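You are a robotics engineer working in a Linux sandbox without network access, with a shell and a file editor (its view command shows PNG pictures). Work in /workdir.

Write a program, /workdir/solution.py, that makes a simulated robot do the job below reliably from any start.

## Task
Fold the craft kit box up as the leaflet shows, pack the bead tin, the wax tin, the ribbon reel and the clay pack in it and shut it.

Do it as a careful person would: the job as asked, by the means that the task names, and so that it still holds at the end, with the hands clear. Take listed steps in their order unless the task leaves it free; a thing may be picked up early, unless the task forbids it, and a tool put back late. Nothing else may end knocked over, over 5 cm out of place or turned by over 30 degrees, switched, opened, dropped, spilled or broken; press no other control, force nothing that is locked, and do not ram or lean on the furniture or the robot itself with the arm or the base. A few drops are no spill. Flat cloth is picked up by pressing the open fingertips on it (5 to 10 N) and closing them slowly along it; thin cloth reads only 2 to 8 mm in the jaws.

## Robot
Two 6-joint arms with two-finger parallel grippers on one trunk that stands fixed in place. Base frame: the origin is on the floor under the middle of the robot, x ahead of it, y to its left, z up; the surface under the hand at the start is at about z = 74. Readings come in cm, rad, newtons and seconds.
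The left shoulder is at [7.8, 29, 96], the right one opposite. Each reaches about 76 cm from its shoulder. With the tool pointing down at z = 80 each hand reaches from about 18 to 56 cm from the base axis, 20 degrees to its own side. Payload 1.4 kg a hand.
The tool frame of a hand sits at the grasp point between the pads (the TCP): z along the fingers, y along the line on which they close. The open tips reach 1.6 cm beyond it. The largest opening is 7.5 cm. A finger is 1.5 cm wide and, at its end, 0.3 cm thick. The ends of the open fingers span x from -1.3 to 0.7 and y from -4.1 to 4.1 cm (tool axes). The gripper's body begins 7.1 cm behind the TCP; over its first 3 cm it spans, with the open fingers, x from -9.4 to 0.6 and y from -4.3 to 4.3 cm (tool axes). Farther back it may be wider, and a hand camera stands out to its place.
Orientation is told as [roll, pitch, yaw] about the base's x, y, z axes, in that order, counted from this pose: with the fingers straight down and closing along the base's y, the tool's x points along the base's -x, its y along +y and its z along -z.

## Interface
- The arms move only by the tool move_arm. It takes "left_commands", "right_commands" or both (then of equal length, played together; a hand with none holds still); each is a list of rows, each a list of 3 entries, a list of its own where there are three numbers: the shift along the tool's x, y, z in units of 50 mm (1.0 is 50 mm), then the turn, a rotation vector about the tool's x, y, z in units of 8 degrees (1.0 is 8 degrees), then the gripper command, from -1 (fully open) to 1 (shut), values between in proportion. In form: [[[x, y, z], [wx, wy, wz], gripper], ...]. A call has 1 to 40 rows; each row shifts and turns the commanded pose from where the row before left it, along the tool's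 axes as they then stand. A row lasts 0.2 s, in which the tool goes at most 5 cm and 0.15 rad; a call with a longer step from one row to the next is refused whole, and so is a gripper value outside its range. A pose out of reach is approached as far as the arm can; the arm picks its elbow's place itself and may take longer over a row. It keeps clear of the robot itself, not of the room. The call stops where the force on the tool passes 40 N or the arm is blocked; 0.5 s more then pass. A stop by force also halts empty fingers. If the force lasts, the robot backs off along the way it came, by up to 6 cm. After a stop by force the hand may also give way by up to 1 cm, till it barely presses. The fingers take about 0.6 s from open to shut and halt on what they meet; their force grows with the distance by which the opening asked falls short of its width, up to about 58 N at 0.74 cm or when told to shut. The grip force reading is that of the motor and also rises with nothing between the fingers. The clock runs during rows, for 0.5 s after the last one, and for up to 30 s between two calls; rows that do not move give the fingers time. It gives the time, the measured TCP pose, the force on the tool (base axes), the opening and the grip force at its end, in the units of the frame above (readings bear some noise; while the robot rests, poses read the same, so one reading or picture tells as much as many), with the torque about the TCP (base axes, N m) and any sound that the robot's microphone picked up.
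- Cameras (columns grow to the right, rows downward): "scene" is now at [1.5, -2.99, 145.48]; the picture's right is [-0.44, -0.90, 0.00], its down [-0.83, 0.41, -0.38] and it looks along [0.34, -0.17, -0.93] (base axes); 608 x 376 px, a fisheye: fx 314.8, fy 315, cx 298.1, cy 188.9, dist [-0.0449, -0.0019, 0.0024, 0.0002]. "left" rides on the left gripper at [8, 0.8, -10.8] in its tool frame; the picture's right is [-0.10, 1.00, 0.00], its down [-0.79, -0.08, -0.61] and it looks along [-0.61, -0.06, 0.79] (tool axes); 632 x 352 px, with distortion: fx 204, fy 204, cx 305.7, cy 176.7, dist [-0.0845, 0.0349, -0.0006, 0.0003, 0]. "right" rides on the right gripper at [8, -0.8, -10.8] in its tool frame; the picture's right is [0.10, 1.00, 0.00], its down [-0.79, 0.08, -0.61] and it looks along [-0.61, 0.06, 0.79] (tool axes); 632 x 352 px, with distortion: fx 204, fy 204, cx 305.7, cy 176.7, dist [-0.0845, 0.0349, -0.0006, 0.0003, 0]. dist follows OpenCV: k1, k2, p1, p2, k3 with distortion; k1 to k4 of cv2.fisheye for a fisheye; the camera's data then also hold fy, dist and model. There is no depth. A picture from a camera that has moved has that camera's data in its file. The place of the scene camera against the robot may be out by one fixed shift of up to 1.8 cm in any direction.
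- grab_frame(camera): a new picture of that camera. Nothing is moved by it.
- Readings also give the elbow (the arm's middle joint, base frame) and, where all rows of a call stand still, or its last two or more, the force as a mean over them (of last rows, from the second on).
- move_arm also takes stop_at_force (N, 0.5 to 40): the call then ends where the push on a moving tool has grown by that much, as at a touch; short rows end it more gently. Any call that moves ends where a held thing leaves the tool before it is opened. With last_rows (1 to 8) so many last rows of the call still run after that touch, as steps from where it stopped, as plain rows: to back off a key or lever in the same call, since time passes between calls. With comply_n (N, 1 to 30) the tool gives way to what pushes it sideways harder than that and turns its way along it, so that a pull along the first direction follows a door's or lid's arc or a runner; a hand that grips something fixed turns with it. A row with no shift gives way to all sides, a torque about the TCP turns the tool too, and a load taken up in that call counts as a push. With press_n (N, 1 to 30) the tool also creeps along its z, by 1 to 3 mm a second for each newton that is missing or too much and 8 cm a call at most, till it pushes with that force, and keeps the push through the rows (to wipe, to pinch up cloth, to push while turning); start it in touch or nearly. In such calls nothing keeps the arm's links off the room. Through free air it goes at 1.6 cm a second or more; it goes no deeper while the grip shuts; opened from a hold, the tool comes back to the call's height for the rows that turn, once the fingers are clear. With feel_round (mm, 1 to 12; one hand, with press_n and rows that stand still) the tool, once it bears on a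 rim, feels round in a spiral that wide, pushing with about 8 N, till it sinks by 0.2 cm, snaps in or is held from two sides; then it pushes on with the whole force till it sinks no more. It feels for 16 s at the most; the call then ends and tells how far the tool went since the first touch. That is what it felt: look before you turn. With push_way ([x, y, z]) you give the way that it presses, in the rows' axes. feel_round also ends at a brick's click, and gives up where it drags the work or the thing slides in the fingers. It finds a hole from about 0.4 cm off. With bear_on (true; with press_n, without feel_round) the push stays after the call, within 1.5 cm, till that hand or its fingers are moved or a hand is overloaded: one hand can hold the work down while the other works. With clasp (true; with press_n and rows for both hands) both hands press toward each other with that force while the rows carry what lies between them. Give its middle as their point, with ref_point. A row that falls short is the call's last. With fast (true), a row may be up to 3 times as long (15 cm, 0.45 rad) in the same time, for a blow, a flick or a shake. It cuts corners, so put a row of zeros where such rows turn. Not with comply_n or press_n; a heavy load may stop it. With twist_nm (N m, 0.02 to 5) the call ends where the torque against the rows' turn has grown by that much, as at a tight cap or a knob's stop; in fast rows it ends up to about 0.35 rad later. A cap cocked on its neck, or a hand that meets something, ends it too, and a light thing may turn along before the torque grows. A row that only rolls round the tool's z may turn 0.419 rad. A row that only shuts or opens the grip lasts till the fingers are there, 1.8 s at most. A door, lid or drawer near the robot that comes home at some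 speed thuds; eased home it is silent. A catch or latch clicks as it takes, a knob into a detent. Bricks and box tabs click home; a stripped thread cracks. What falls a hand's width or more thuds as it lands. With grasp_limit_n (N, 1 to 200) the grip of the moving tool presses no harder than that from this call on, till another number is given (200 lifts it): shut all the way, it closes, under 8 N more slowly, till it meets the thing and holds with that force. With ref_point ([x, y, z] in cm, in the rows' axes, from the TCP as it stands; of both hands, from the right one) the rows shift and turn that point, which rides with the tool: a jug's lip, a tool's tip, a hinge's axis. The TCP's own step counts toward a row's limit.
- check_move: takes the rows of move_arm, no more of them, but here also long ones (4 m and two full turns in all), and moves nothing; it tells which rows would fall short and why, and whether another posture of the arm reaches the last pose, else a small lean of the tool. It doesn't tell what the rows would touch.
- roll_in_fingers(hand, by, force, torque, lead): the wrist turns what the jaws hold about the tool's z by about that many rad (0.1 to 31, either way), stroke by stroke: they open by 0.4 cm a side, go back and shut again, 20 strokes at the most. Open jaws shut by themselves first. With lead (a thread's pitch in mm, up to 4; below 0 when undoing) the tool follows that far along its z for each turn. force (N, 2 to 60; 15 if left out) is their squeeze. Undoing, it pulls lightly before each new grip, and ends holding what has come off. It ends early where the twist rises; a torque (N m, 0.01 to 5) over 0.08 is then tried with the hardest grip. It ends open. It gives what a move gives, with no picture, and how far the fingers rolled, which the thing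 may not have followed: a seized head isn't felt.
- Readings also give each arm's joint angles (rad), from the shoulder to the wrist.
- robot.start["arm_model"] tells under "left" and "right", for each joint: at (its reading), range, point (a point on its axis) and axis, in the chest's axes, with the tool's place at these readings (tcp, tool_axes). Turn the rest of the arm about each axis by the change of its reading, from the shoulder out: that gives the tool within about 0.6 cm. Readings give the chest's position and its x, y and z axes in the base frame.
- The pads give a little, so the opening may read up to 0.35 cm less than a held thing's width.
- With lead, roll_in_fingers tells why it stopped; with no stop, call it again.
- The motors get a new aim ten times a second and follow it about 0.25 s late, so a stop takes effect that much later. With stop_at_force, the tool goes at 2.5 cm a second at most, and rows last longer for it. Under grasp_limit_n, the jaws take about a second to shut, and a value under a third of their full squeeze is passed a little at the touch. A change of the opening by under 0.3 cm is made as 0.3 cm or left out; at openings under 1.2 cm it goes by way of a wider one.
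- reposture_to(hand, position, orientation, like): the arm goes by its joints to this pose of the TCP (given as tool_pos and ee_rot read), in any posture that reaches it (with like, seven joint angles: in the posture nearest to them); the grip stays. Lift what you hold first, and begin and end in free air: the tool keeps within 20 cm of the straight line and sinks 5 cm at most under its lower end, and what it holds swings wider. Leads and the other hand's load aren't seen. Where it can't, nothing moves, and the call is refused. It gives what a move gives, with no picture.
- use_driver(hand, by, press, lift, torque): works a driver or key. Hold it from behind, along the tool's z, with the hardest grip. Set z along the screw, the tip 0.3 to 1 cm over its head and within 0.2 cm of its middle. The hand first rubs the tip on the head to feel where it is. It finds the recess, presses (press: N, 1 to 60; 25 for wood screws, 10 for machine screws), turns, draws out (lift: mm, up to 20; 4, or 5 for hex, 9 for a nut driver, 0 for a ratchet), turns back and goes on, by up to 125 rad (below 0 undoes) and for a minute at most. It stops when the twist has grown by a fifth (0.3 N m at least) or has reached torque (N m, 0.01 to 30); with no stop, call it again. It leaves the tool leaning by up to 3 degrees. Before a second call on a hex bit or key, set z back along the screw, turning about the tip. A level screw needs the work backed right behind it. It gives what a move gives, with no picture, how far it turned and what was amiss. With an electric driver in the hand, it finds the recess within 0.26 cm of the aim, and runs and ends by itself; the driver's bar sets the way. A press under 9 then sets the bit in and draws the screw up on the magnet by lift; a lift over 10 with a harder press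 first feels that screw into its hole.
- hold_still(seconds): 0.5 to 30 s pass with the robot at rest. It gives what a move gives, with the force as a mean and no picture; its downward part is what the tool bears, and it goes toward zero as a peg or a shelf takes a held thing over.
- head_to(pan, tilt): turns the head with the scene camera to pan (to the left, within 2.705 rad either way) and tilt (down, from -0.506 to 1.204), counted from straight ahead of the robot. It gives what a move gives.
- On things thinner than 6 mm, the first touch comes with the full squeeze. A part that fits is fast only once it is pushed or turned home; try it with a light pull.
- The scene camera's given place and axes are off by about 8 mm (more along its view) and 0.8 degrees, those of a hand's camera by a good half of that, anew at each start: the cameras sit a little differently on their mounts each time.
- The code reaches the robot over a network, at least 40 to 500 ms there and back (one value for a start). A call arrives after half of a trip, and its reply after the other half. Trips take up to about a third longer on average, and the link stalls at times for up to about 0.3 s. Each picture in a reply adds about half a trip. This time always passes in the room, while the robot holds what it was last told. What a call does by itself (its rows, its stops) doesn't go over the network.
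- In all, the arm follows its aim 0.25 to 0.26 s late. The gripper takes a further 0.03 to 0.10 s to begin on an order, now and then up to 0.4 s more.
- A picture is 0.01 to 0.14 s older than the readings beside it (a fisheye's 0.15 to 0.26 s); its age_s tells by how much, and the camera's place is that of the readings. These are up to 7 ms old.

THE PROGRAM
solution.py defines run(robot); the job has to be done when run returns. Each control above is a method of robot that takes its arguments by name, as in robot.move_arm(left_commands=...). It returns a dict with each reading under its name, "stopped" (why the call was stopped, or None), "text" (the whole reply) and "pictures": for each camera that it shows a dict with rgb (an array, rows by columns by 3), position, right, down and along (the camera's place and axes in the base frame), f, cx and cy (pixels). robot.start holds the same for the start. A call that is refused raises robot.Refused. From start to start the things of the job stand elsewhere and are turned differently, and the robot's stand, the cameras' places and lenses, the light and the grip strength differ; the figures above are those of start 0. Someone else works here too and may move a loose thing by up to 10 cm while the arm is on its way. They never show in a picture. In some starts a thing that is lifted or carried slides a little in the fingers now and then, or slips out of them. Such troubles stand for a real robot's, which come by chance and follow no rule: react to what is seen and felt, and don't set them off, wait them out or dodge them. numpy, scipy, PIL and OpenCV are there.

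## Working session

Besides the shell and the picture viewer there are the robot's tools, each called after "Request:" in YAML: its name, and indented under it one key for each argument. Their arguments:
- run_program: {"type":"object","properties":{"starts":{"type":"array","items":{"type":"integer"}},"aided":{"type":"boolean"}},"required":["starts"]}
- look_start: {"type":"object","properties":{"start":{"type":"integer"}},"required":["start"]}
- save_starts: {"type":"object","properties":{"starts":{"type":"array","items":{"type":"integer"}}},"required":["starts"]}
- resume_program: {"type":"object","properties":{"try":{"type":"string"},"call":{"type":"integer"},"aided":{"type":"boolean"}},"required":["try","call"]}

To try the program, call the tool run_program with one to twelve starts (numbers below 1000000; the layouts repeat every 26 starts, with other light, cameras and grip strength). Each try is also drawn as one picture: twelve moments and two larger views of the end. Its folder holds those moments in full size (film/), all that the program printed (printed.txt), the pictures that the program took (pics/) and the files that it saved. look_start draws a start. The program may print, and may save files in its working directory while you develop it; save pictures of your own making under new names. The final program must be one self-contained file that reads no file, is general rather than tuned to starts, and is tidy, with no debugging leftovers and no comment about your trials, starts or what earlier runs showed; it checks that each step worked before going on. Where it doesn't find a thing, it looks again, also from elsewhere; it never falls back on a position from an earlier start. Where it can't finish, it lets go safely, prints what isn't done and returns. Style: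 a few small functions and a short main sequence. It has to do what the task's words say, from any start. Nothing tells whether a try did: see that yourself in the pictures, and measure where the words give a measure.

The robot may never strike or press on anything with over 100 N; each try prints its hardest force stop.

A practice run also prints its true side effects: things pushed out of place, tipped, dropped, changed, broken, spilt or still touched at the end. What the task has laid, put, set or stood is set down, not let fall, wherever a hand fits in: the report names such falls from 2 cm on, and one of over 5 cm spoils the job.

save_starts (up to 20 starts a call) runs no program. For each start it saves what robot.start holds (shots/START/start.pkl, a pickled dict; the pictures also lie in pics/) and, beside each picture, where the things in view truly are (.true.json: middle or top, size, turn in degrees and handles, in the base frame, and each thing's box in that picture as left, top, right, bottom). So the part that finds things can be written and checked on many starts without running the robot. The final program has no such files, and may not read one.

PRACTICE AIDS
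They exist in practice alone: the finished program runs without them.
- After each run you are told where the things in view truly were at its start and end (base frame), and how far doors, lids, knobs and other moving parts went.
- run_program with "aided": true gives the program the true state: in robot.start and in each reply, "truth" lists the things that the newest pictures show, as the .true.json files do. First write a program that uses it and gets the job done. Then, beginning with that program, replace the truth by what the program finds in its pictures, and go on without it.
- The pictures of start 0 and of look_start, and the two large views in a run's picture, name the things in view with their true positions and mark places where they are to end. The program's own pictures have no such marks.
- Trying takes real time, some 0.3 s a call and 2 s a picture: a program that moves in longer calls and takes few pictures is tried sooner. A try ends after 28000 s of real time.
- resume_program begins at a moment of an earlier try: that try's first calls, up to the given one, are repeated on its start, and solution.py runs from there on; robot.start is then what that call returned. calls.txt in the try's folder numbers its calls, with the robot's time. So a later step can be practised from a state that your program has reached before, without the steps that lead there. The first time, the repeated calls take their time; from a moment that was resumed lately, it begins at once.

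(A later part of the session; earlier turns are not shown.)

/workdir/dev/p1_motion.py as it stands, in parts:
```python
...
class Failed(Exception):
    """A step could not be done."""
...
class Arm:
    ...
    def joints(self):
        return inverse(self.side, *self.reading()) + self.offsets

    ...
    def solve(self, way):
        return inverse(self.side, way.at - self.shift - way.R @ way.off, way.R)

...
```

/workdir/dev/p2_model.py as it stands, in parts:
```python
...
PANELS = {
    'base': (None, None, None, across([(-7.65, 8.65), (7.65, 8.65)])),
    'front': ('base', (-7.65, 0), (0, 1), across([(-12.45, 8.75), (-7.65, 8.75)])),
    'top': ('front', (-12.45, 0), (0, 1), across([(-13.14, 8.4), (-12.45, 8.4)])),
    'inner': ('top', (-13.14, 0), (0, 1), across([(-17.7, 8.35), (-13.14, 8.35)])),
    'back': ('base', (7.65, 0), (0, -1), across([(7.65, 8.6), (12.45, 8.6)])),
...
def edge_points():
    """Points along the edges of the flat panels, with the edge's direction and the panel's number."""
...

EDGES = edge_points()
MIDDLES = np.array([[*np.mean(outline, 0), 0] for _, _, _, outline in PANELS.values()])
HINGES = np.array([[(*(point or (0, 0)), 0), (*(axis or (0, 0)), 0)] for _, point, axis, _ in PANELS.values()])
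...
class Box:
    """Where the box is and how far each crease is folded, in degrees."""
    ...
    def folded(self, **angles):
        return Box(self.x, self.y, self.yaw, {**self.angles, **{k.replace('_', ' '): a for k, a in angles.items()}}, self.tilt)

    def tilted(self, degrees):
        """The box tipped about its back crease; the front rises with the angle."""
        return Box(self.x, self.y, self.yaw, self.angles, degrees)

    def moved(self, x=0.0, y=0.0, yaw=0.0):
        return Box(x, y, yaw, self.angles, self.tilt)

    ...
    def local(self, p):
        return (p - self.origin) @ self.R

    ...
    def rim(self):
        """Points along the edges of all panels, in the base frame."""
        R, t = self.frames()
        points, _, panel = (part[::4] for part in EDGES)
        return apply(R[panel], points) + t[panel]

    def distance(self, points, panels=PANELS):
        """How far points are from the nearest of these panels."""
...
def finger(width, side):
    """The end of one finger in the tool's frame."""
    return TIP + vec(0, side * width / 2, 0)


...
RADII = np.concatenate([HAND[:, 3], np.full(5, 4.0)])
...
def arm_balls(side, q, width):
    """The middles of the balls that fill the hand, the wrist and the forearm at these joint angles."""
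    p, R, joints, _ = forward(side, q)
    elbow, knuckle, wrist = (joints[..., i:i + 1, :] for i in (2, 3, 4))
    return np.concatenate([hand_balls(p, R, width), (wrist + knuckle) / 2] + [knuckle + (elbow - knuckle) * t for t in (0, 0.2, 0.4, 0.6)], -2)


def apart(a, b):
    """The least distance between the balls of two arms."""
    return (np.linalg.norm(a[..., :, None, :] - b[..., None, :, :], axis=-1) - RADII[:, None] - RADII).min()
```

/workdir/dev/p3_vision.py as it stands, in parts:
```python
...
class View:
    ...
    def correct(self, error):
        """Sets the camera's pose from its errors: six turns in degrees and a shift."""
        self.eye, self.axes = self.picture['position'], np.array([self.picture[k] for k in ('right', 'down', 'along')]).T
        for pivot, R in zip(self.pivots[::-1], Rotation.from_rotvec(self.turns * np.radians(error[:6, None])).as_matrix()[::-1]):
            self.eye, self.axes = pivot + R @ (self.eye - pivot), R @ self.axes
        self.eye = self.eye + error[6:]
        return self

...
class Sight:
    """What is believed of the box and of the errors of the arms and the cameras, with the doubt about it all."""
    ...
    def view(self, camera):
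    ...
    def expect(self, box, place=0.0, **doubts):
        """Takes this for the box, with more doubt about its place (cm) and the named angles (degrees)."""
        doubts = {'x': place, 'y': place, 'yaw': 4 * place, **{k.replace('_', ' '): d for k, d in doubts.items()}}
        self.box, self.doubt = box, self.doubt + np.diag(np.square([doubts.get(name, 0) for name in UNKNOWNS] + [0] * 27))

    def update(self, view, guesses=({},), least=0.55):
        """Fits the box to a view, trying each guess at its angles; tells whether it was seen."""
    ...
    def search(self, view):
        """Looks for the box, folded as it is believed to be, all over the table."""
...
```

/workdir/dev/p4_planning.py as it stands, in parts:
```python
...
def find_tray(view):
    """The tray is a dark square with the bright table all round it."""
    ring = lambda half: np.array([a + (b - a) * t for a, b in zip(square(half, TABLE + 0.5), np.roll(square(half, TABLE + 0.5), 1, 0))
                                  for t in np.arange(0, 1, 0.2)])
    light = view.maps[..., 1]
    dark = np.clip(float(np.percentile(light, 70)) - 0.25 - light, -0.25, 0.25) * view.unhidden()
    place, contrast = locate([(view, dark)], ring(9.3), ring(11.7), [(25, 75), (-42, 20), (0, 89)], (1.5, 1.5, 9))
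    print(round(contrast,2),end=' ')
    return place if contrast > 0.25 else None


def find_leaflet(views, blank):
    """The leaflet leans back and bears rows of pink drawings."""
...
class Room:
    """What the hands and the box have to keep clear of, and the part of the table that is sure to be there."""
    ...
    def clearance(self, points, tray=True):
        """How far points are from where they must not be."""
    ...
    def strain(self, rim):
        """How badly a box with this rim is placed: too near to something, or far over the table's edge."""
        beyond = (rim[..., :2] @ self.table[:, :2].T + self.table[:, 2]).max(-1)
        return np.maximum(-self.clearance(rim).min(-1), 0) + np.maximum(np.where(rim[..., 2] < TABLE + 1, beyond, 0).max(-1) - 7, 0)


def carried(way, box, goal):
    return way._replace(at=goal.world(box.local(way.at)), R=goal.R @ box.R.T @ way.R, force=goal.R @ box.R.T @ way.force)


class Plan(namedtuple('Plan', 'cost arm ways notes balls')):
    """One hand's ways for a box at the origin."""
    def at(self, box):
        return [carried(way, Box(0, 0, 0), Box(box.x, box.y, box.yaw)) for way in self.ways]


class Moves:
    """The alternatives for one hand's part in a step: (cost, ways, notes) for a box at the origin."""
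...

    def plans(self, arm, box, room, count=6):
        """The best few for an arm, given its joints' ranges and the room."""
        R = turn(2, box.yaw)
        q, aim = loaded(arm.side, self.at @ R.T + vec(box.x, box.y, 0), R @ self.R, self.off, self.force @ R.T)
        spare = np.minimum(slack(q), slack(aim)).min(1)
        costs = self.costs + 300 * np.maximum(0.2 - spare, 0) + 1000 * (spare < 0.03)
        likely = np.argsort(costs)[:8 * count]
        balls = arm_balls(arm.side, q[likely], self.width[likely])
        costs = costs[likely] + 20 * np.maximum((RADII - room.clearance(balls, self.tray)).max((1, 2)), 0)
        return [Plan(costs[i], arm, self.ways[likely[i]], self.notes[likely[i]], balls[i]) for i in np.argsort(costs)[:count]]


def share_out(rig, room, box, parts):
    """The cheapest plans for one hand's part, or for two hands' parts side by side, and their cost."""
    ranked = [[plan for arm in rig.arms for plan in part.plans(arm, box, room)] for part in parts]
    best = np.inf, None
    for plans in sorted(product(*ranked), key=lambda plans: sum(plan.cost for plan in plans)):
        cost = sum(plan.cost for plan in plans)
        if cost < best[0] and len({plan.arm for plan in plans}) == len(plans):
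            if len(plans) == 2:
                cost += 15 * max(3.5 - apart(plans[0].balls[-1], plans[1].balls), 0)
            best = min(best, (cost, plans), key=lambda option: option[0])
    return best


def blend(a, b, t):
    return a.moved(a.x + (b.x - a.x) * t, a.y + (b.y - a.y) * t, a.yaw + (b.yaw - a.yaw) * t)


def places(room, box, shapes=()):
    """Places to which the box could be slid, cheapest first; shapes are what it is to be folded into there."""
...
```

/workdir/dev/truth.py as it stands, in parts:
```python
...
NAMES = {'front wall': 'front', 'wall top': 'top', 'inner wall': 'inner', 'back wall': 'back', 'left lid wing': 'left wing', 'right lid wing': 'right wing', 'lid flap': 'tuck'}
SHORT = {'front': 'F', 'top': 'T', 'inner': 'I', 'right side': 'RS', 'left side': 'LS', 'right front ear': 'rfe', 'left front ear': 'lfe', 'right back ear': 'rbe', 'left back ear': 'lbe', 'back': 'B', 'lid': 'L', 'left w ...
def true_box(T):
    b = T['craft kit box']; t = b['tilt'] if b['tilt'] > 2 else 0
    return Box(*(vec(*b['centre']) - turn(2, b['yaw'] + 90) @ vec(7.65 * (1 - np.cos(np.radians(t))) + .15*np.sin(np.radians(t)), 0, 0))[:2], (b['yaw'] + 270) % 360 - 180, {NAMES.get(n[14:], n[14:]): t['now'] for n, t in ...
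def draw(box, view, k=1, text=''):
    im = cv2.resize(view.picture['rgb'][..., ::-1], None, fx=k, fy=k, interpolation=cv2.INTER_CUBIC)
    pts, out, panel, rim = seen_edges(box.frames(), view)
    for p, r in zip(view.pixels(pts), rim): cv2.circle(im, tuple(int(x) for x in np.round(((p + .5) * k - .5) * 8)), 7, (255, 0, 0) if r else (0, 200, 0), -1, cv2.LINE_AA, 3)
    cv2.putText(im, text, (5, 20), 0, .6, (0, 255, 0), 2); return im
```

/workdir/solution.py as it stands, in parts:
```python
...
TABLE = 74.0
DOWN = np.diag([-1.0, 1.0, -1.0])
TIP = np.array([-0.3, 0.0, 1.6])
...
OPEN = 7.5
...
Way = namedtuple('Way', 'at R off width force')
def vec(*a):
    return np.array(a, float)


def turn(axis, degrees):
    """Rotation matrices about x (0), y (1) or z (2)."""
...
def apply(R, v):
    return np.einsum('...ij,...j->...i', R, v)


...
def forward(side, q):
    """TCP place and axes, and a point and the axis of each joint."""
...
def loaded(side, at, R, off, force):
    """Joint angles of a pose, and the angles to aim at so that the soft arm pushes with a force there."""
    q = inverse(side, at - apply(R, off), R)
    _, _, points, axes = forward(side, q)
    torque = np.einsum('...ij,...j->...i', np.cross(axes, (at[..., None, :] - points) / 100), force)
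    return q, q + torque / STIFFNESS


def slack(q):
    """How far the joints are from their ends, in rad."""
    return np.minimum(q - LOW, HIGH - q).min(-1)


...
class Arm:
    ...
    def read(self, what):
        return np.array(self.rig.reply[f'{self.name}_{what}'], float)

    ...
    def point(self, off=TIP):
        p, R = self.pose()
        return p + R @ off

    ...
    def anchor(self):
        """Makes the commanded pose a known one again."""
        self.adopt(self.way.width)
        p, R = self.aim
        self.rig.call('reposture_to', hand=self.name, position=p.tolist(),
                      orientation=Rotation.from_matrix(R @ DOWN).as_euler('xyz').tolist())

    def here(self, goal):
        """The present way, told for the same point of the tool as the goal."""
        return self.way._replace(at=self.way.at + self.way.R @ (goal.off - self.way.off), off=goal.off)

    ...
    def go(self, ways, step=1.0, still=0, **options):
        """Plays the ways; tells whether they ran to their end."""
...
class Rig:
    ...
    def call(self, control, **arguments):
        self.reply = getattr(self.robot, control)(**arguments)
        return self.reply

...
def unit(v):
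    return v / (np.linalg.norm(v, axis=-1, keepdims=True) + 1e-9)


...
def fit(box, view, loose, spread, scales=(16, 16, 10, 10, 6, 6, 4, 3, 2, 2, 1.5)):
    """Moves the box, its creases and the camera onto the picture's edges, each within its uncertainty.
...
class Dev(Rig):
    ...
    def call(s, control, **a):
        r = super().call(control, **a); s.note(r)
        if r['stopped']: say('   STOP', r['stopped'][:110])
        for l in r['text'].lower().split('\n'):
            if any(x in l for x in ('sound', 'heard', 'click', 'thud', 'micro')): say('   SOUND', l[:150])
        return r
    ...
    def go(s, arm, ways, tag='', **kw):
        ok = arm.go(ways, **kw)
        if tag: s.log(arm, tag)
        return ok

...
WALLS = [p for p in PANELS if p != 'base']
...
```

```bash
cd /workdir; sed -i "/print(round(contrast/d" dev/p4_planning.py; sed -i 's/return place if contrast > 0.25 else None/return place if contrast > 0.22 else None/' dev/p4_planning.py
cat >> dev/p4_planning.py <<'E'


def pose(pitch=0, roll=0, yaw=0, heading=0):
    """The turn of a tool that points down, is spun by yaw, then rolled and pitched forward along a heading."""
    return turn(2, heading) @ turn(1, -pitch) @ turn(0, roll) @ turn(2, yaw)


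def lifted(way, z):
    return way._replace(at=vec(*way.at[:2], max(way.at[2], TABLE + z)), force=np.zeros(3))


def handles(box, packed=False):
    """Ways to get hold of the box in order to slide it: pressing on its floor or its flat lid, or pinching a side."""
    options, flat = [], box.tilted(0).folded(back=0, lid=0)
    spots = [-2.5, 2.5] * (box.tilt < 5 and not packed) + [20] * (abs(box.angles['back'] - box.tilt) < 4)
    for u, heading, pitch in product(spots, range(-180, 180, 20), (0, 15, 30)):
        ways = [flat.way(vec(u, 0, z), pose(pitch, heading=heading), 6, (0, 0, -push)) for z, push in ((8, 0), (1.2, 0), (0.3, 9))]
        options.append((pitch / 10, ways, None))
    for s, u, flip, pitch in product((1, -1) * packed, (-2, 2), (0, 180), range(-30, 31, 15)):
        ways = [flat.way(vec(u, 8.65 * s, z), pose(pitch, yaw=flip), width) for z, width in ((8, 3), (2.7, 3), (2.7, 0))]
        options.append((abs(pitch) / 10, ways, None))
    return Moves(options, None if packed else lambda balls: box.distance(balls[:, :2], WALLS))


class Job:
    """The robot with what it knows of the box and the room."""

    def __init__(self, robot):
        self.rig = Rig(robot)
        self.sight, self.room, self.packed = Sight(self.rig), None, False

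    @property
    def box(self):
        return self.sight.box

    def survey(self):
        """Finds the blank, the tray and the leaflet."""
        views = [self.sight.view('left')]
        for pan, out in ((0.15, 28), (0.3, 22), (0.0, 31)):
            for arm in self.rig.arms:
                arm.anchor()
                arm.go(lifted(arm.way, 20), Way(vec(29, out * arm.side, TABLE + 24), DOWN, TIP, OPEN, np.zeros(3)), step=3)
            self.rig.call('head_to', pan=pan, tilt=1.1)
            scene = self.sight.view('scene')
            views.append(self.sight.view('left'))
            if self.sight.search(scene) and (tray := find_tray(scene)) is not None:
                self.sight.update(views[-1])
                views = [view.correct(self.sight.errors[CAMERAS[view.camera]]) for view in views + [scene]]
                if (leaflet := find_leaflet(views, self.box)) is not None:
                    self.room = Room(tray, leaflet, self.box)
                    return
        raise Failed('the blank, the tray or the leaflet was not found')

    def look(self, *arms, guesses=({},), scene=True):
        """Brings the belief up to date; where no camera finds the box as expected, looks for it all over the table."""
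        seen = False
        for camera in ['scene'] * scene + [arm.name for arm in arms]:
            seen |= self.sight.update(self.sight.view(camera), guesses if not seen else ({},))
        if not seen and not self.sight.search(self.sight.view('scene')):
            raise Failed('the box is not seen as it should be')

    def travel(self, arm, goal, step=4.5):
        """Takes a hand to a way by its joints, as low over the box and the room as is safe."""
        other = self.rig.other(arm)
        fixed = arm_balls(other.side, other.joints(), other.width())

        def route(z, back):
            stops = [arm.here(goal), lifted(arm.here(goal), z), lifted(goal, z), goal]
            if back:
                stops.insert(2, goal._replace(at=vec(30, 20 * arm.side, TABLE + z), R=pose(10, heading=-20 * arm.side) @ DOWN))
            q = np.array([arm.solve(way) for way in stops])
            return np.vstack([np.linspace(a, b, int(np.abs(b - a).max() / 0.1) + 2)[1:] for a, b in zip(q, q[1:])])

        def risk(q):
            balls = arm_balls(arm.side, q, max(goal.width, arm.way.width)) + arm.shift
            near = np.maximum(RADII - np.minimum(self.room.clearance(balls), self.box.distance(balls) - 1.2), 0).max(1)
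            return near.sum() + max(3 - apart(balls, fixed), 0) * 5 + 100 * np.maximum(0.02 - slack(q), 0).sum() + 0.03 * len(q)

        q = min((route(z, back) for z in (0, 9, 13, 18, 24) for back in (False, True)[:1 + (z > 9)]), key=risk)
        p, R = forward(arm.side, q)[:2]
        arm.go(*(goal._replace(at=p[i] + arm.shift + R[i] @ goal.off, R=R[i]) for i in range(len(q))), step=step)

    def park(self, arm):
        if np.linalg.norm(arm.way.at - (home := vec(29, 28 * arm.side, TABLE + 24))) > 2:
            self.travel(arm, Way(home, DOWN, TIP, arm.way.width, np.zeros(3)))

    def approach(self, plan, alone=True):
        """Brings a hand to its plan's first way and looks at the box from there; gives the ways for where the box is."""
        if alone:
            self.park(self.rig.other(plan.arm))
        for _ in range(3):
            before = self.box
            self.travel(plan.arm, plan.at(before)[0])
            self.sight.expect(before, place=0.15)
            self.look(plan.arm, scene=False)
            if np.abs(self.box.rim() - before.rim()).max() < 2.5:
                break
        return plan.at(self.box)

    def slide(self, plan, goal):
        arm, ways = plan.arm, self.approach(plan)
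        start = self.box
        arm.go(*ways, step=1.5, grasp_limit_n=30)
        drag = 0.3 * np.linalg.norm(ways[-1].force) * unit(goal.origin - start.origin)
        held = ways[-1]._replace(force=ways[-1].force + drag)
        arm.go(*(carried(held._replace(force=start.R @ blend(start, goal, t).R.T @ held.force), start, blend(start, goal, t))
                 for t in np.linspace(0, 1, 7)), step=1.3)
        arm.go(*(carried(way, start, goal) for way in ways[::-1]), step=1.5)
        self.sight.expect(goal, place=1.5)
        self.look(arm)

    def arrange(self, *parts, shapes=()):
        """Slides the box to where these parts of a step are done best, if that is worth while; gives their plans."""
        for attempt in range(4):
            box, grips, move = self.box, handles(self.box.moved(), self.packed), None
            least, plans = share_out(self.rig, self.room, box, parts)
            least += 20 * max([self.room.strain(shape.moved(box.x, box.y, box.yaw).rim()) for shape in shapes], default=0)
            now, floor = least, sum(part.costs.min() for part in parts)
            for cost, goal in places(self.room, box, shapes) if least > floor + 8 + 6 * attempt and attempt < 3 else ():
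                if cost + floor > least:
                    break
                cost += share_out(self.rig, self.room, goal, parts)[0]
                if cost < least:
                    grip = grips.along(self.rig, self.room, [box, blend(box, goal, 0.5), goal])
                    if cost + grip.cost / 2 < least:
                        least, move = cost + grip.cost / 2, (grip, goal)
            if not move:
                break
            self.slide(*move)
        if now > 150:
            raise Failed('no place was found where the hands can reach the box')
        return plans
E
python3 - <<'E'
s=open('/workdir/dev/p4_planning.py').read()
old=s[s.index("    def plans(self, arm, box, room, count=6):"):s.index("def share_out")]
s=s.replace(old,'''    def plans(self, arm, boxes, room, count=6):
        """The best few for an arm, given its joints' ranges and the room, if the box is at any of these places."""
        R, shift = turn(2, [box.yaw for box in boxes])[:, None, None], np.array([(box.x, box.y, 0) for box in boxes])[:, None, None]
        q, aim = loaded(arm.side, apply(R, self.at) + shift, R @ self.R, self.off, apply(R, self.force))
        spare = np.minimum(slack(q), slack(aim)).min((0, 2))
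        costs = self.costs + 300 * np.maximum(0.2 - spare, 0) + 1000 * (spare < 0.03)
        likely = np.argsort(costs)[:8 * count]
        balls = arm_balls(arm.side, q[:, likely], self.width[likely])
        costs = costs[likely] + 20 * np.maximum((RADII - room.clearance(balls, self.tray)).max((0, 2, 3)), 0)
        return [Plan(costs[i], arm, self.ways[likely[i]], self.notes[likely[i]], balls[-1, i]) for i in np.argsort(costs)[:count]]

    def best(self, arms, boxes, room):
        return min((self.plans(arm, boxes, room)[0] for arm in arms), key=lambda plan: plan.cost)


''').replace("part.plans(arm, box, room)","part.plans(arm, [box], room)").replace("grips.along(self.rig, self.room, [box, blend(box, goal, 0.5), goal])","grips.best(self.rig.arms, [box, blend(box, goal, 0.5), goal], self.room)")
open('/workdir/dev/p4_planning.py','w').write(s)
s=open('/workdir/dev/p2_model.py').read()
s=s.replace("EDGES = edge_points()\n","WALLS = [panel for panel in PANELS if panel != 'base']\nEDGES = edge_points()\n")
open('/workdir/dev/p2_model.py','w').write(s)
E
cat > dev/p5_1flaps.py <<'E'


# ---------------------------------------------------------------- flaps: the sides, the lid's wings and its tuck

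# The middle of each flap's crease, the heading from there to its free edge, and its length.
FLAPS = {'left side': ((0, 8.65), 90, 4.8), 'right side': ((0, -8.65), -90, 4.8),
         'left wing': ((21.3, 8.2), 90, 3.9), 'right wing': ((21.3, -8.2), -90, 3.9), 'tuck': ((26.75, 0), 0, 4.05)}


class Pincer:
    """Open jaws across a crease: the inner finger pins the card, the outer one works the flap."""

    def __init__(self, box, flap, shift, flip, slant):
        (u, v), heading, self.length = FLAPS[flap]
        self.box, self.flip, self.slant, self.axes = box.tilted(0), flip, slant, turn(2, heading)
        self.crease = vec(u, v, 0) + shift * self.axes[:, 1]

    def way(self, behind, z, tilt, width, press=0.0, pull=0.0):
        """The inner finger is so far behind the crease, and the hand is tilted so that the outer finger rises."""
        R = self.axes @ turn(1, -tilt) @ turn(2, 90 * self.flip) @ turn(1, -self.slant)
        return self.box.way(self.crease + self.axes @ vec(-behind, 0, z), R, width, self.axes @ vec(-pull, 0, -press), finger(width, self.flip))

    def behind(self, arm):
        return (self.crease - self.box.local(arm.point(finger(arm.width(), self.flip)))) @ self.axes[:, 0]


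def pincers(box, flap):
    options = []
    for notes in product((0, -2, 2), (1, -1), range(-10, 31, 10)):
        way, near = Pincer(box, flap, *notes).way, 6.5 - FLAPS[flap][2]
        ways = [way(near, 7, -2, OPEN), way(near, 0.3, -2, OPEN, 30), way(near, 0.3, 40, 6, 30), way(4.8, 0.3, 38, 2, 30)]
        options.append((abs(notes[0]) + abs(notes[2] - 5) * 0.3, ways, notes))
    return Moves(options)


def catch(arm, pincer, angle, press=30, squeeze=18, top=40, gap=1.0, pull=4):
    """Squeezes the edge of a low flap towards its crease and tilts the hand, so that the flap comes up with it."""
    way, length, a = pincer.way, pincer.length, np.radians(angle)
    behind = min(OPEN - gap - length * np.cos(a), length + 0.3)
    arm.go(way(behind, 7, -2.3, OPEN), way(behind, 1.3, -2.3, OPEN), way(behind, 0.3, -2.3, OPEN, press), step=1.3, grasp_limit_n=200)
    arm.go(arm.way._replace(width=OPEN - gap - 1.6), step=9, still=3, grasp_limit_n=squeeze)
    behind, reach, ways = pincer.behind(arm), np.clip(arm.width() - length * np.cos(a), 0.5, 5), []
    for tilt in np.linspace(0, top, 5)[1:]:
        t = np.radians(tilt)
        width = reach * np.cos(t) + np.sqrt(max(length ** 2 - (length * np.sin(a) + reach * np.sin(t)) ** 2, 0))
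        ways.append(way(behind, 0.3, tilt, width, press, pull)._replace(width=max(width - 1.2, 0)))
    arm.go(*ways, step=0.5)
    arm.go(way(behind, 0.3, 35, 1.8, press, pull)._replace(width=0), step=0.6, still=3)
    release(arm, pincer, behind, press / 2)


def overfold(arm, pincer, flat):
    """Folds a standing flap far over, since it springs back by two fifths."""
    way, behind, press = pincer.way, 4.9, 20 if flat else 28
    arm.go(way(behind, 7.5, 15, OPEN), way(behind, 1.3, 15, OPEN), way(behind, 0.3, 16, OPEN, press), step=1.3, grasp_limit_n=200 if flat else 18)
    if flat:
        level = way(behind, 0.3, 0, 2.5, press)
        arm.go(way(behind, 0.3, 28, 5.5, press), way(behind, 0.3, 28, 3.6, press), way(behind, 0.3, 20, 2.6, press),
               level._replace(at=level.at + level.R @ (TIP - level.off), off=TIP), way(behind, 0.3, 25, 2.6, 0.7 * press), step=0.5)
    else:
        arm.go(way(behind, 0.3, 35, 5, press), way(behind, 0.3, 35, 2.5, press)._replace(width=0), step=0.6, still=3)
    release(arm, pincer, behind, 0.7 * press)


def release(arm, pincer, behind, press):
    """Lets a flap spring back slowly; let go at once, it would swing past its rest."""
    way = pincer.way
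    arm.go(way(behind, 0.3, 28, max(arm.width(), 2.6), press), step=1.5, grasp_limit_n=200)
    arm.go(way(behind, 0.3, 28, 4.6, press), way(behind, 0.3, 22, 6, press), way(behind, 0.3, 20, OPEN, press), step=0.3)
    arm.go(way(behind, 1, 20, OPEN), way(behind, 8, 5, OPEN), step=2)


def raise_flap(job, flap, least):
    """Folds a flap up till it stays at this angle."""
    presses = 0
    for _ in range(12):
        angle = job.box.angles[flap]
        if angle >= least - 3 * presses:
            return
        plan, = job.arrange(pincers(job.box.moved(), flap))
        job.approach(plan)
        pincer = Pincer(job.box, flap, *plan.notes)
        if angle < 45:
            catch(plan.arm, pincer, max(angle, 0))
        else:
            overfold(plan.arm, pincer, 'wing' in flap)
            presses += 1
        job.sight.expect(job.box, place=0.5, **{flap: 9})
        job.look(plan.arm, guesses=[{flap: a} for a in range(0, 100, 15)])
    raise Failed(f'the {flap} does not stay up')
E
cat > dev/devlib.py <<'E'


import pickle, time, functools
LOG = open('log.txt', 'w'); T = {}; SHOTS = []; G = type('G', (), dict(job=None, old={}, pics=[], t0=time.time()))
def say(*a): print(*[round(float(x), 1) if isinstance(x, (float, np.floating)) else x for x in a], file=LOG, flush=True)
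def note_truth(r):
    for t in r.get('truth', []): T[t['name']] = dict(t, when=r.get('time_s'))
_call = Rig.call
def dev_call(s, control, **a):
    r = _call(s, control, **a); note_truth(r); G.n = getattr(G, 'n', 0) + 1
    if r['stopped']: say('   STOP', G.n, r['stopped'][:120])
    for l in r['text'].lower().split('\n'):
        if any(x in l for x in ('sound', 'heard', 'click', 'thud', 'micro', 'short', 'reach', 'body')) and l[:40] != (r['stopped'] or '').lower()[:40]: say('   TEXT', G.n, l[:170])
    return r
Rig.call = dev_call
def dev_picture(s, camera):
    x = s.robot.grab_frame(camera=camera); note_truth(x); G.n = getattr(G, 'n', 0) + 1; return x['pictures'][camera]
Rig.picture = dev_picture
def fmt(v, p=1): return ','.join('%.*f' % (p, x) for x in v)
def state():
    if 'craft kit box' not in T: return ''
    b = true_box(T); new = {k: round(v) for k, v in b.angles.items() if abs(v - G.old.get(k, 0)) >= 1.5}; G.old.update(new)
    return '[%.1f %.1f y%d%s] ' % (b.x, b.y, b.yaw, ' t%d' % b.tilt if b.tilt else '') + ' '.join('%s%d' % (SHORT[k], v) for k, v in new.items())
def log(arm, tag=''):
    b, w = G.job.box.tilted(0), arm.way
    say('  %s %s at %s err %s F %s w%.1f |' % (tag, arm.name[0], fmt(b.local(arm.point(w.off))), fmt((arm.point(w.off) - w.at) @ b.R), fmt(arm.read('ft_force') @ b.R, 0), arm.width()), state())
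_update = Sight.update
def dev_update(s, view, guesses=({},), **k):
    pre = (s.box, s.errors.copy(), s.doubt.copy()); ok = _update(s, view, guesses, **k); n = len(SHOTS)
    SHOTS.append(dict(camera=view.camera, view=view, pre=pre, guesses=guesses, T=dict(T), ok=ok, box=s.fit.box, errors=s.fit.errors))
    cv2.imwrite('look%03d.jpg' % n, draw(s.fit.box, view.correct(s.fit.errors[CAMERAS[view.camera]]), 1, '%d %s %.2f' % (n, ok, s.fit.share))); view.correct(s.errors[CAMERAS[view.camera]])
    if 'craft kit box' in T:
        b = true_box(T); bad = {SHORT[k]: '%d/%d' % (s.box.angles[k], v) for k, v in b.angles.items() if abs(s.box.angles[k] - v) > 6 and any(NAMES.get(m[14:], m[14:]) == k and t['when'] and t['when'] >= s.rig.reply['time_s'] - .01 for m, t in T.items())}
        off = vec(s.box.x - b.x, s.box.y - b.y, s.box.yaw - b.yaw, s.box.tilt - b.tilt)
        if not ok or bad or abs(off[2:]).max() > 4 or abs(off[:2]).max() > 2.2: say('   look', n, view.camera, ok, '%.2f' % s.fit.share, fmt(off), bad)
    elif not ok: say('   look', n, view.camera, ok, '%.2f' % s.fit.share)
    return ok
Sight.update = dev_update
_arrange = Job.arrange
def dev_arrange(s, *a, **k):
    t = time.time(); plans = _arrange(s, *a, **k); t = time.time() - t
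    if max(p.cost for p in plans) > 8 or len(plans) > 1: say('   plans', *['%s%.0f%s' % (p.arm.name[0], p.cost, p.notes if len(str(p.notes)) < 40 else '') for p in plans])
    return plans
Job.arrange = dev_arrange
_slide = Job.slide
def dev_slide(s, plan, goal):
    b = s.box; _slide(s, plan, goal); say('   slide %s%.0f' % (plan.arm.name[0], plan.cost), *[fmt((x.x, x.y, x.yaw), 0) for x in (b, goal, s.box)])
Job.slide = dev_slide
_look = Job.look
def dev_look(s, *a, **k):
    _look(s, *a, **k)
    if getattr(G, 'tag', None): say(G.tag, 'c%d t%d' % (G.n, s.rig.reply['time_s']), '#%d' % (len(SHOTS) - 1), state() or ' '.join('%s%d' % (SHORT[n], x) for n, x in s.box.angles.items() if abs(x) > 2)); G.tag = None
Job.look = dev_look
def traced(name):
    f = globals()[name]
    def g(*a, **k):
        r = f(*a, **k); G.tag = (getattr(G, 'tag', None) or '') + ' ' + name; return r
    globals()[name] = g
def dump():
    for s in SHOTS:
        v = s['view']
        if not isinstance(v, tuple): s['view'] = (v.camera, v.picture, v.pivots, v.turns, v.balls)
        for k in ('box',): s[k] = s[k] if isinstance(s[k], tuple) else (s[k].x, s[k].y, s[k].yaw, s[k].angles, s[k].tilt)
        b = s['pre'][0]; s['pre'] = (b if isinstance(b, tuple) else (b.x, b.y, b.yaw, b.angles, b.tilt), *s['pre'][1:])
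    pickle.dump(SHOTS, open('shots.pkl', 'wb'))
def checkpoint(job, name):
    b = job.box; s = job.sight
    pickle.dump(dict(n=G.n, box=(b.x, b.y, b.yaw, b.angles, b.tilt), errors=s.errors, doubt=s.doubt, fingers=s.fingers, room=job.room.__dict__, packed=job.packed, T=T), open('cp_%s.pkl' % name, 'wb'))
    say('== %s c%d t%d real %d' % (name, G.n, job.rig.reply['time_s'], time.time() - G.t0))
def begin(robot, cp=None):
    job = G.job = Job(robot); note_truth(robot.start)
    if cp is None:
        job.survey(); say('room', job.room.tray, job.room.leaflet, state())
    else:
        c = pickle.loads(cp); s = job.sight; s.box, s.errors, s.doubt, s.fingers, job.packed = Box(*c['box']), c['errors'], c['doubt'], c['fingers'], c['packed']
        job.room = Room.__new__(Room); job.room.__dict__ = c['room']; T.update({k: v for k, v in c['T'].items() if k not in T}); G.n = c['n']
        for arm in job.rig.arms:
            e = s.errors[CAMERAS[arm.name]]; arm.offsets, arm.shift = np.radians(e[:6]), e[6:]; arm.anchor()
    return job
def guarded(f):
    def run(robot):
        try: f(robot)
        except Failed as e: say('FAILED', e)
        finally: dump(); say('end real %d' % (time.time() - G.t0))
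    return run
E
cat > dev/mk.sh <<'E'
#!/bin/bash
# mk.sh exp.py [checkpoint.pkl]
cd /workdir/dev; cat p[0-5]_*.py truth.py devlib.py > ../solution.py
if [ -n "$2" ]; then python3 -c "import sys,base64,pickle;d=open('/workdir/$2','rb').read();print('import base64\nCP=base64.b64decode(%r)'%base64.b64encode(d).decode());print('resume call',pickle.loads(d)['n'],file=sys.stderr)" >> ../solution.py; else echo "CP=None" >> ../solution.py; fi
cat $1 >> ../solution.py; python3 -m py_compile ../solution.py
E
cat > dev/logs.sh <<'E'
#!/bin/bash
# logs.sh [run number] : logs of all starts of a run
cd /workdir; n=${1:-$(ls runs | tail -1 | cut -c1-3)}
for d in runs/${n}_*; do echo "##### $d"; cut -c1-${2:-220} $d/log.txt; grep -A12 Traceback $d/printed.txt | tail -6; done; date
E
chmod +x dev/*.sh
cat > dev/x1.py <<'E'
for n in ('catch', 'overfold'): traced(n)
@guarded
def run(robot):
    job = begin(robot, CP)
    for flap in ('left side', 'right side'): raise_flap(job, flap, 83)
    for arm in job.rig.arms: job.park(arm)
    job.look(); checkpoint(job, 'sides')
E
dev/mk.sh x1.py
```

```text
(no output)
```

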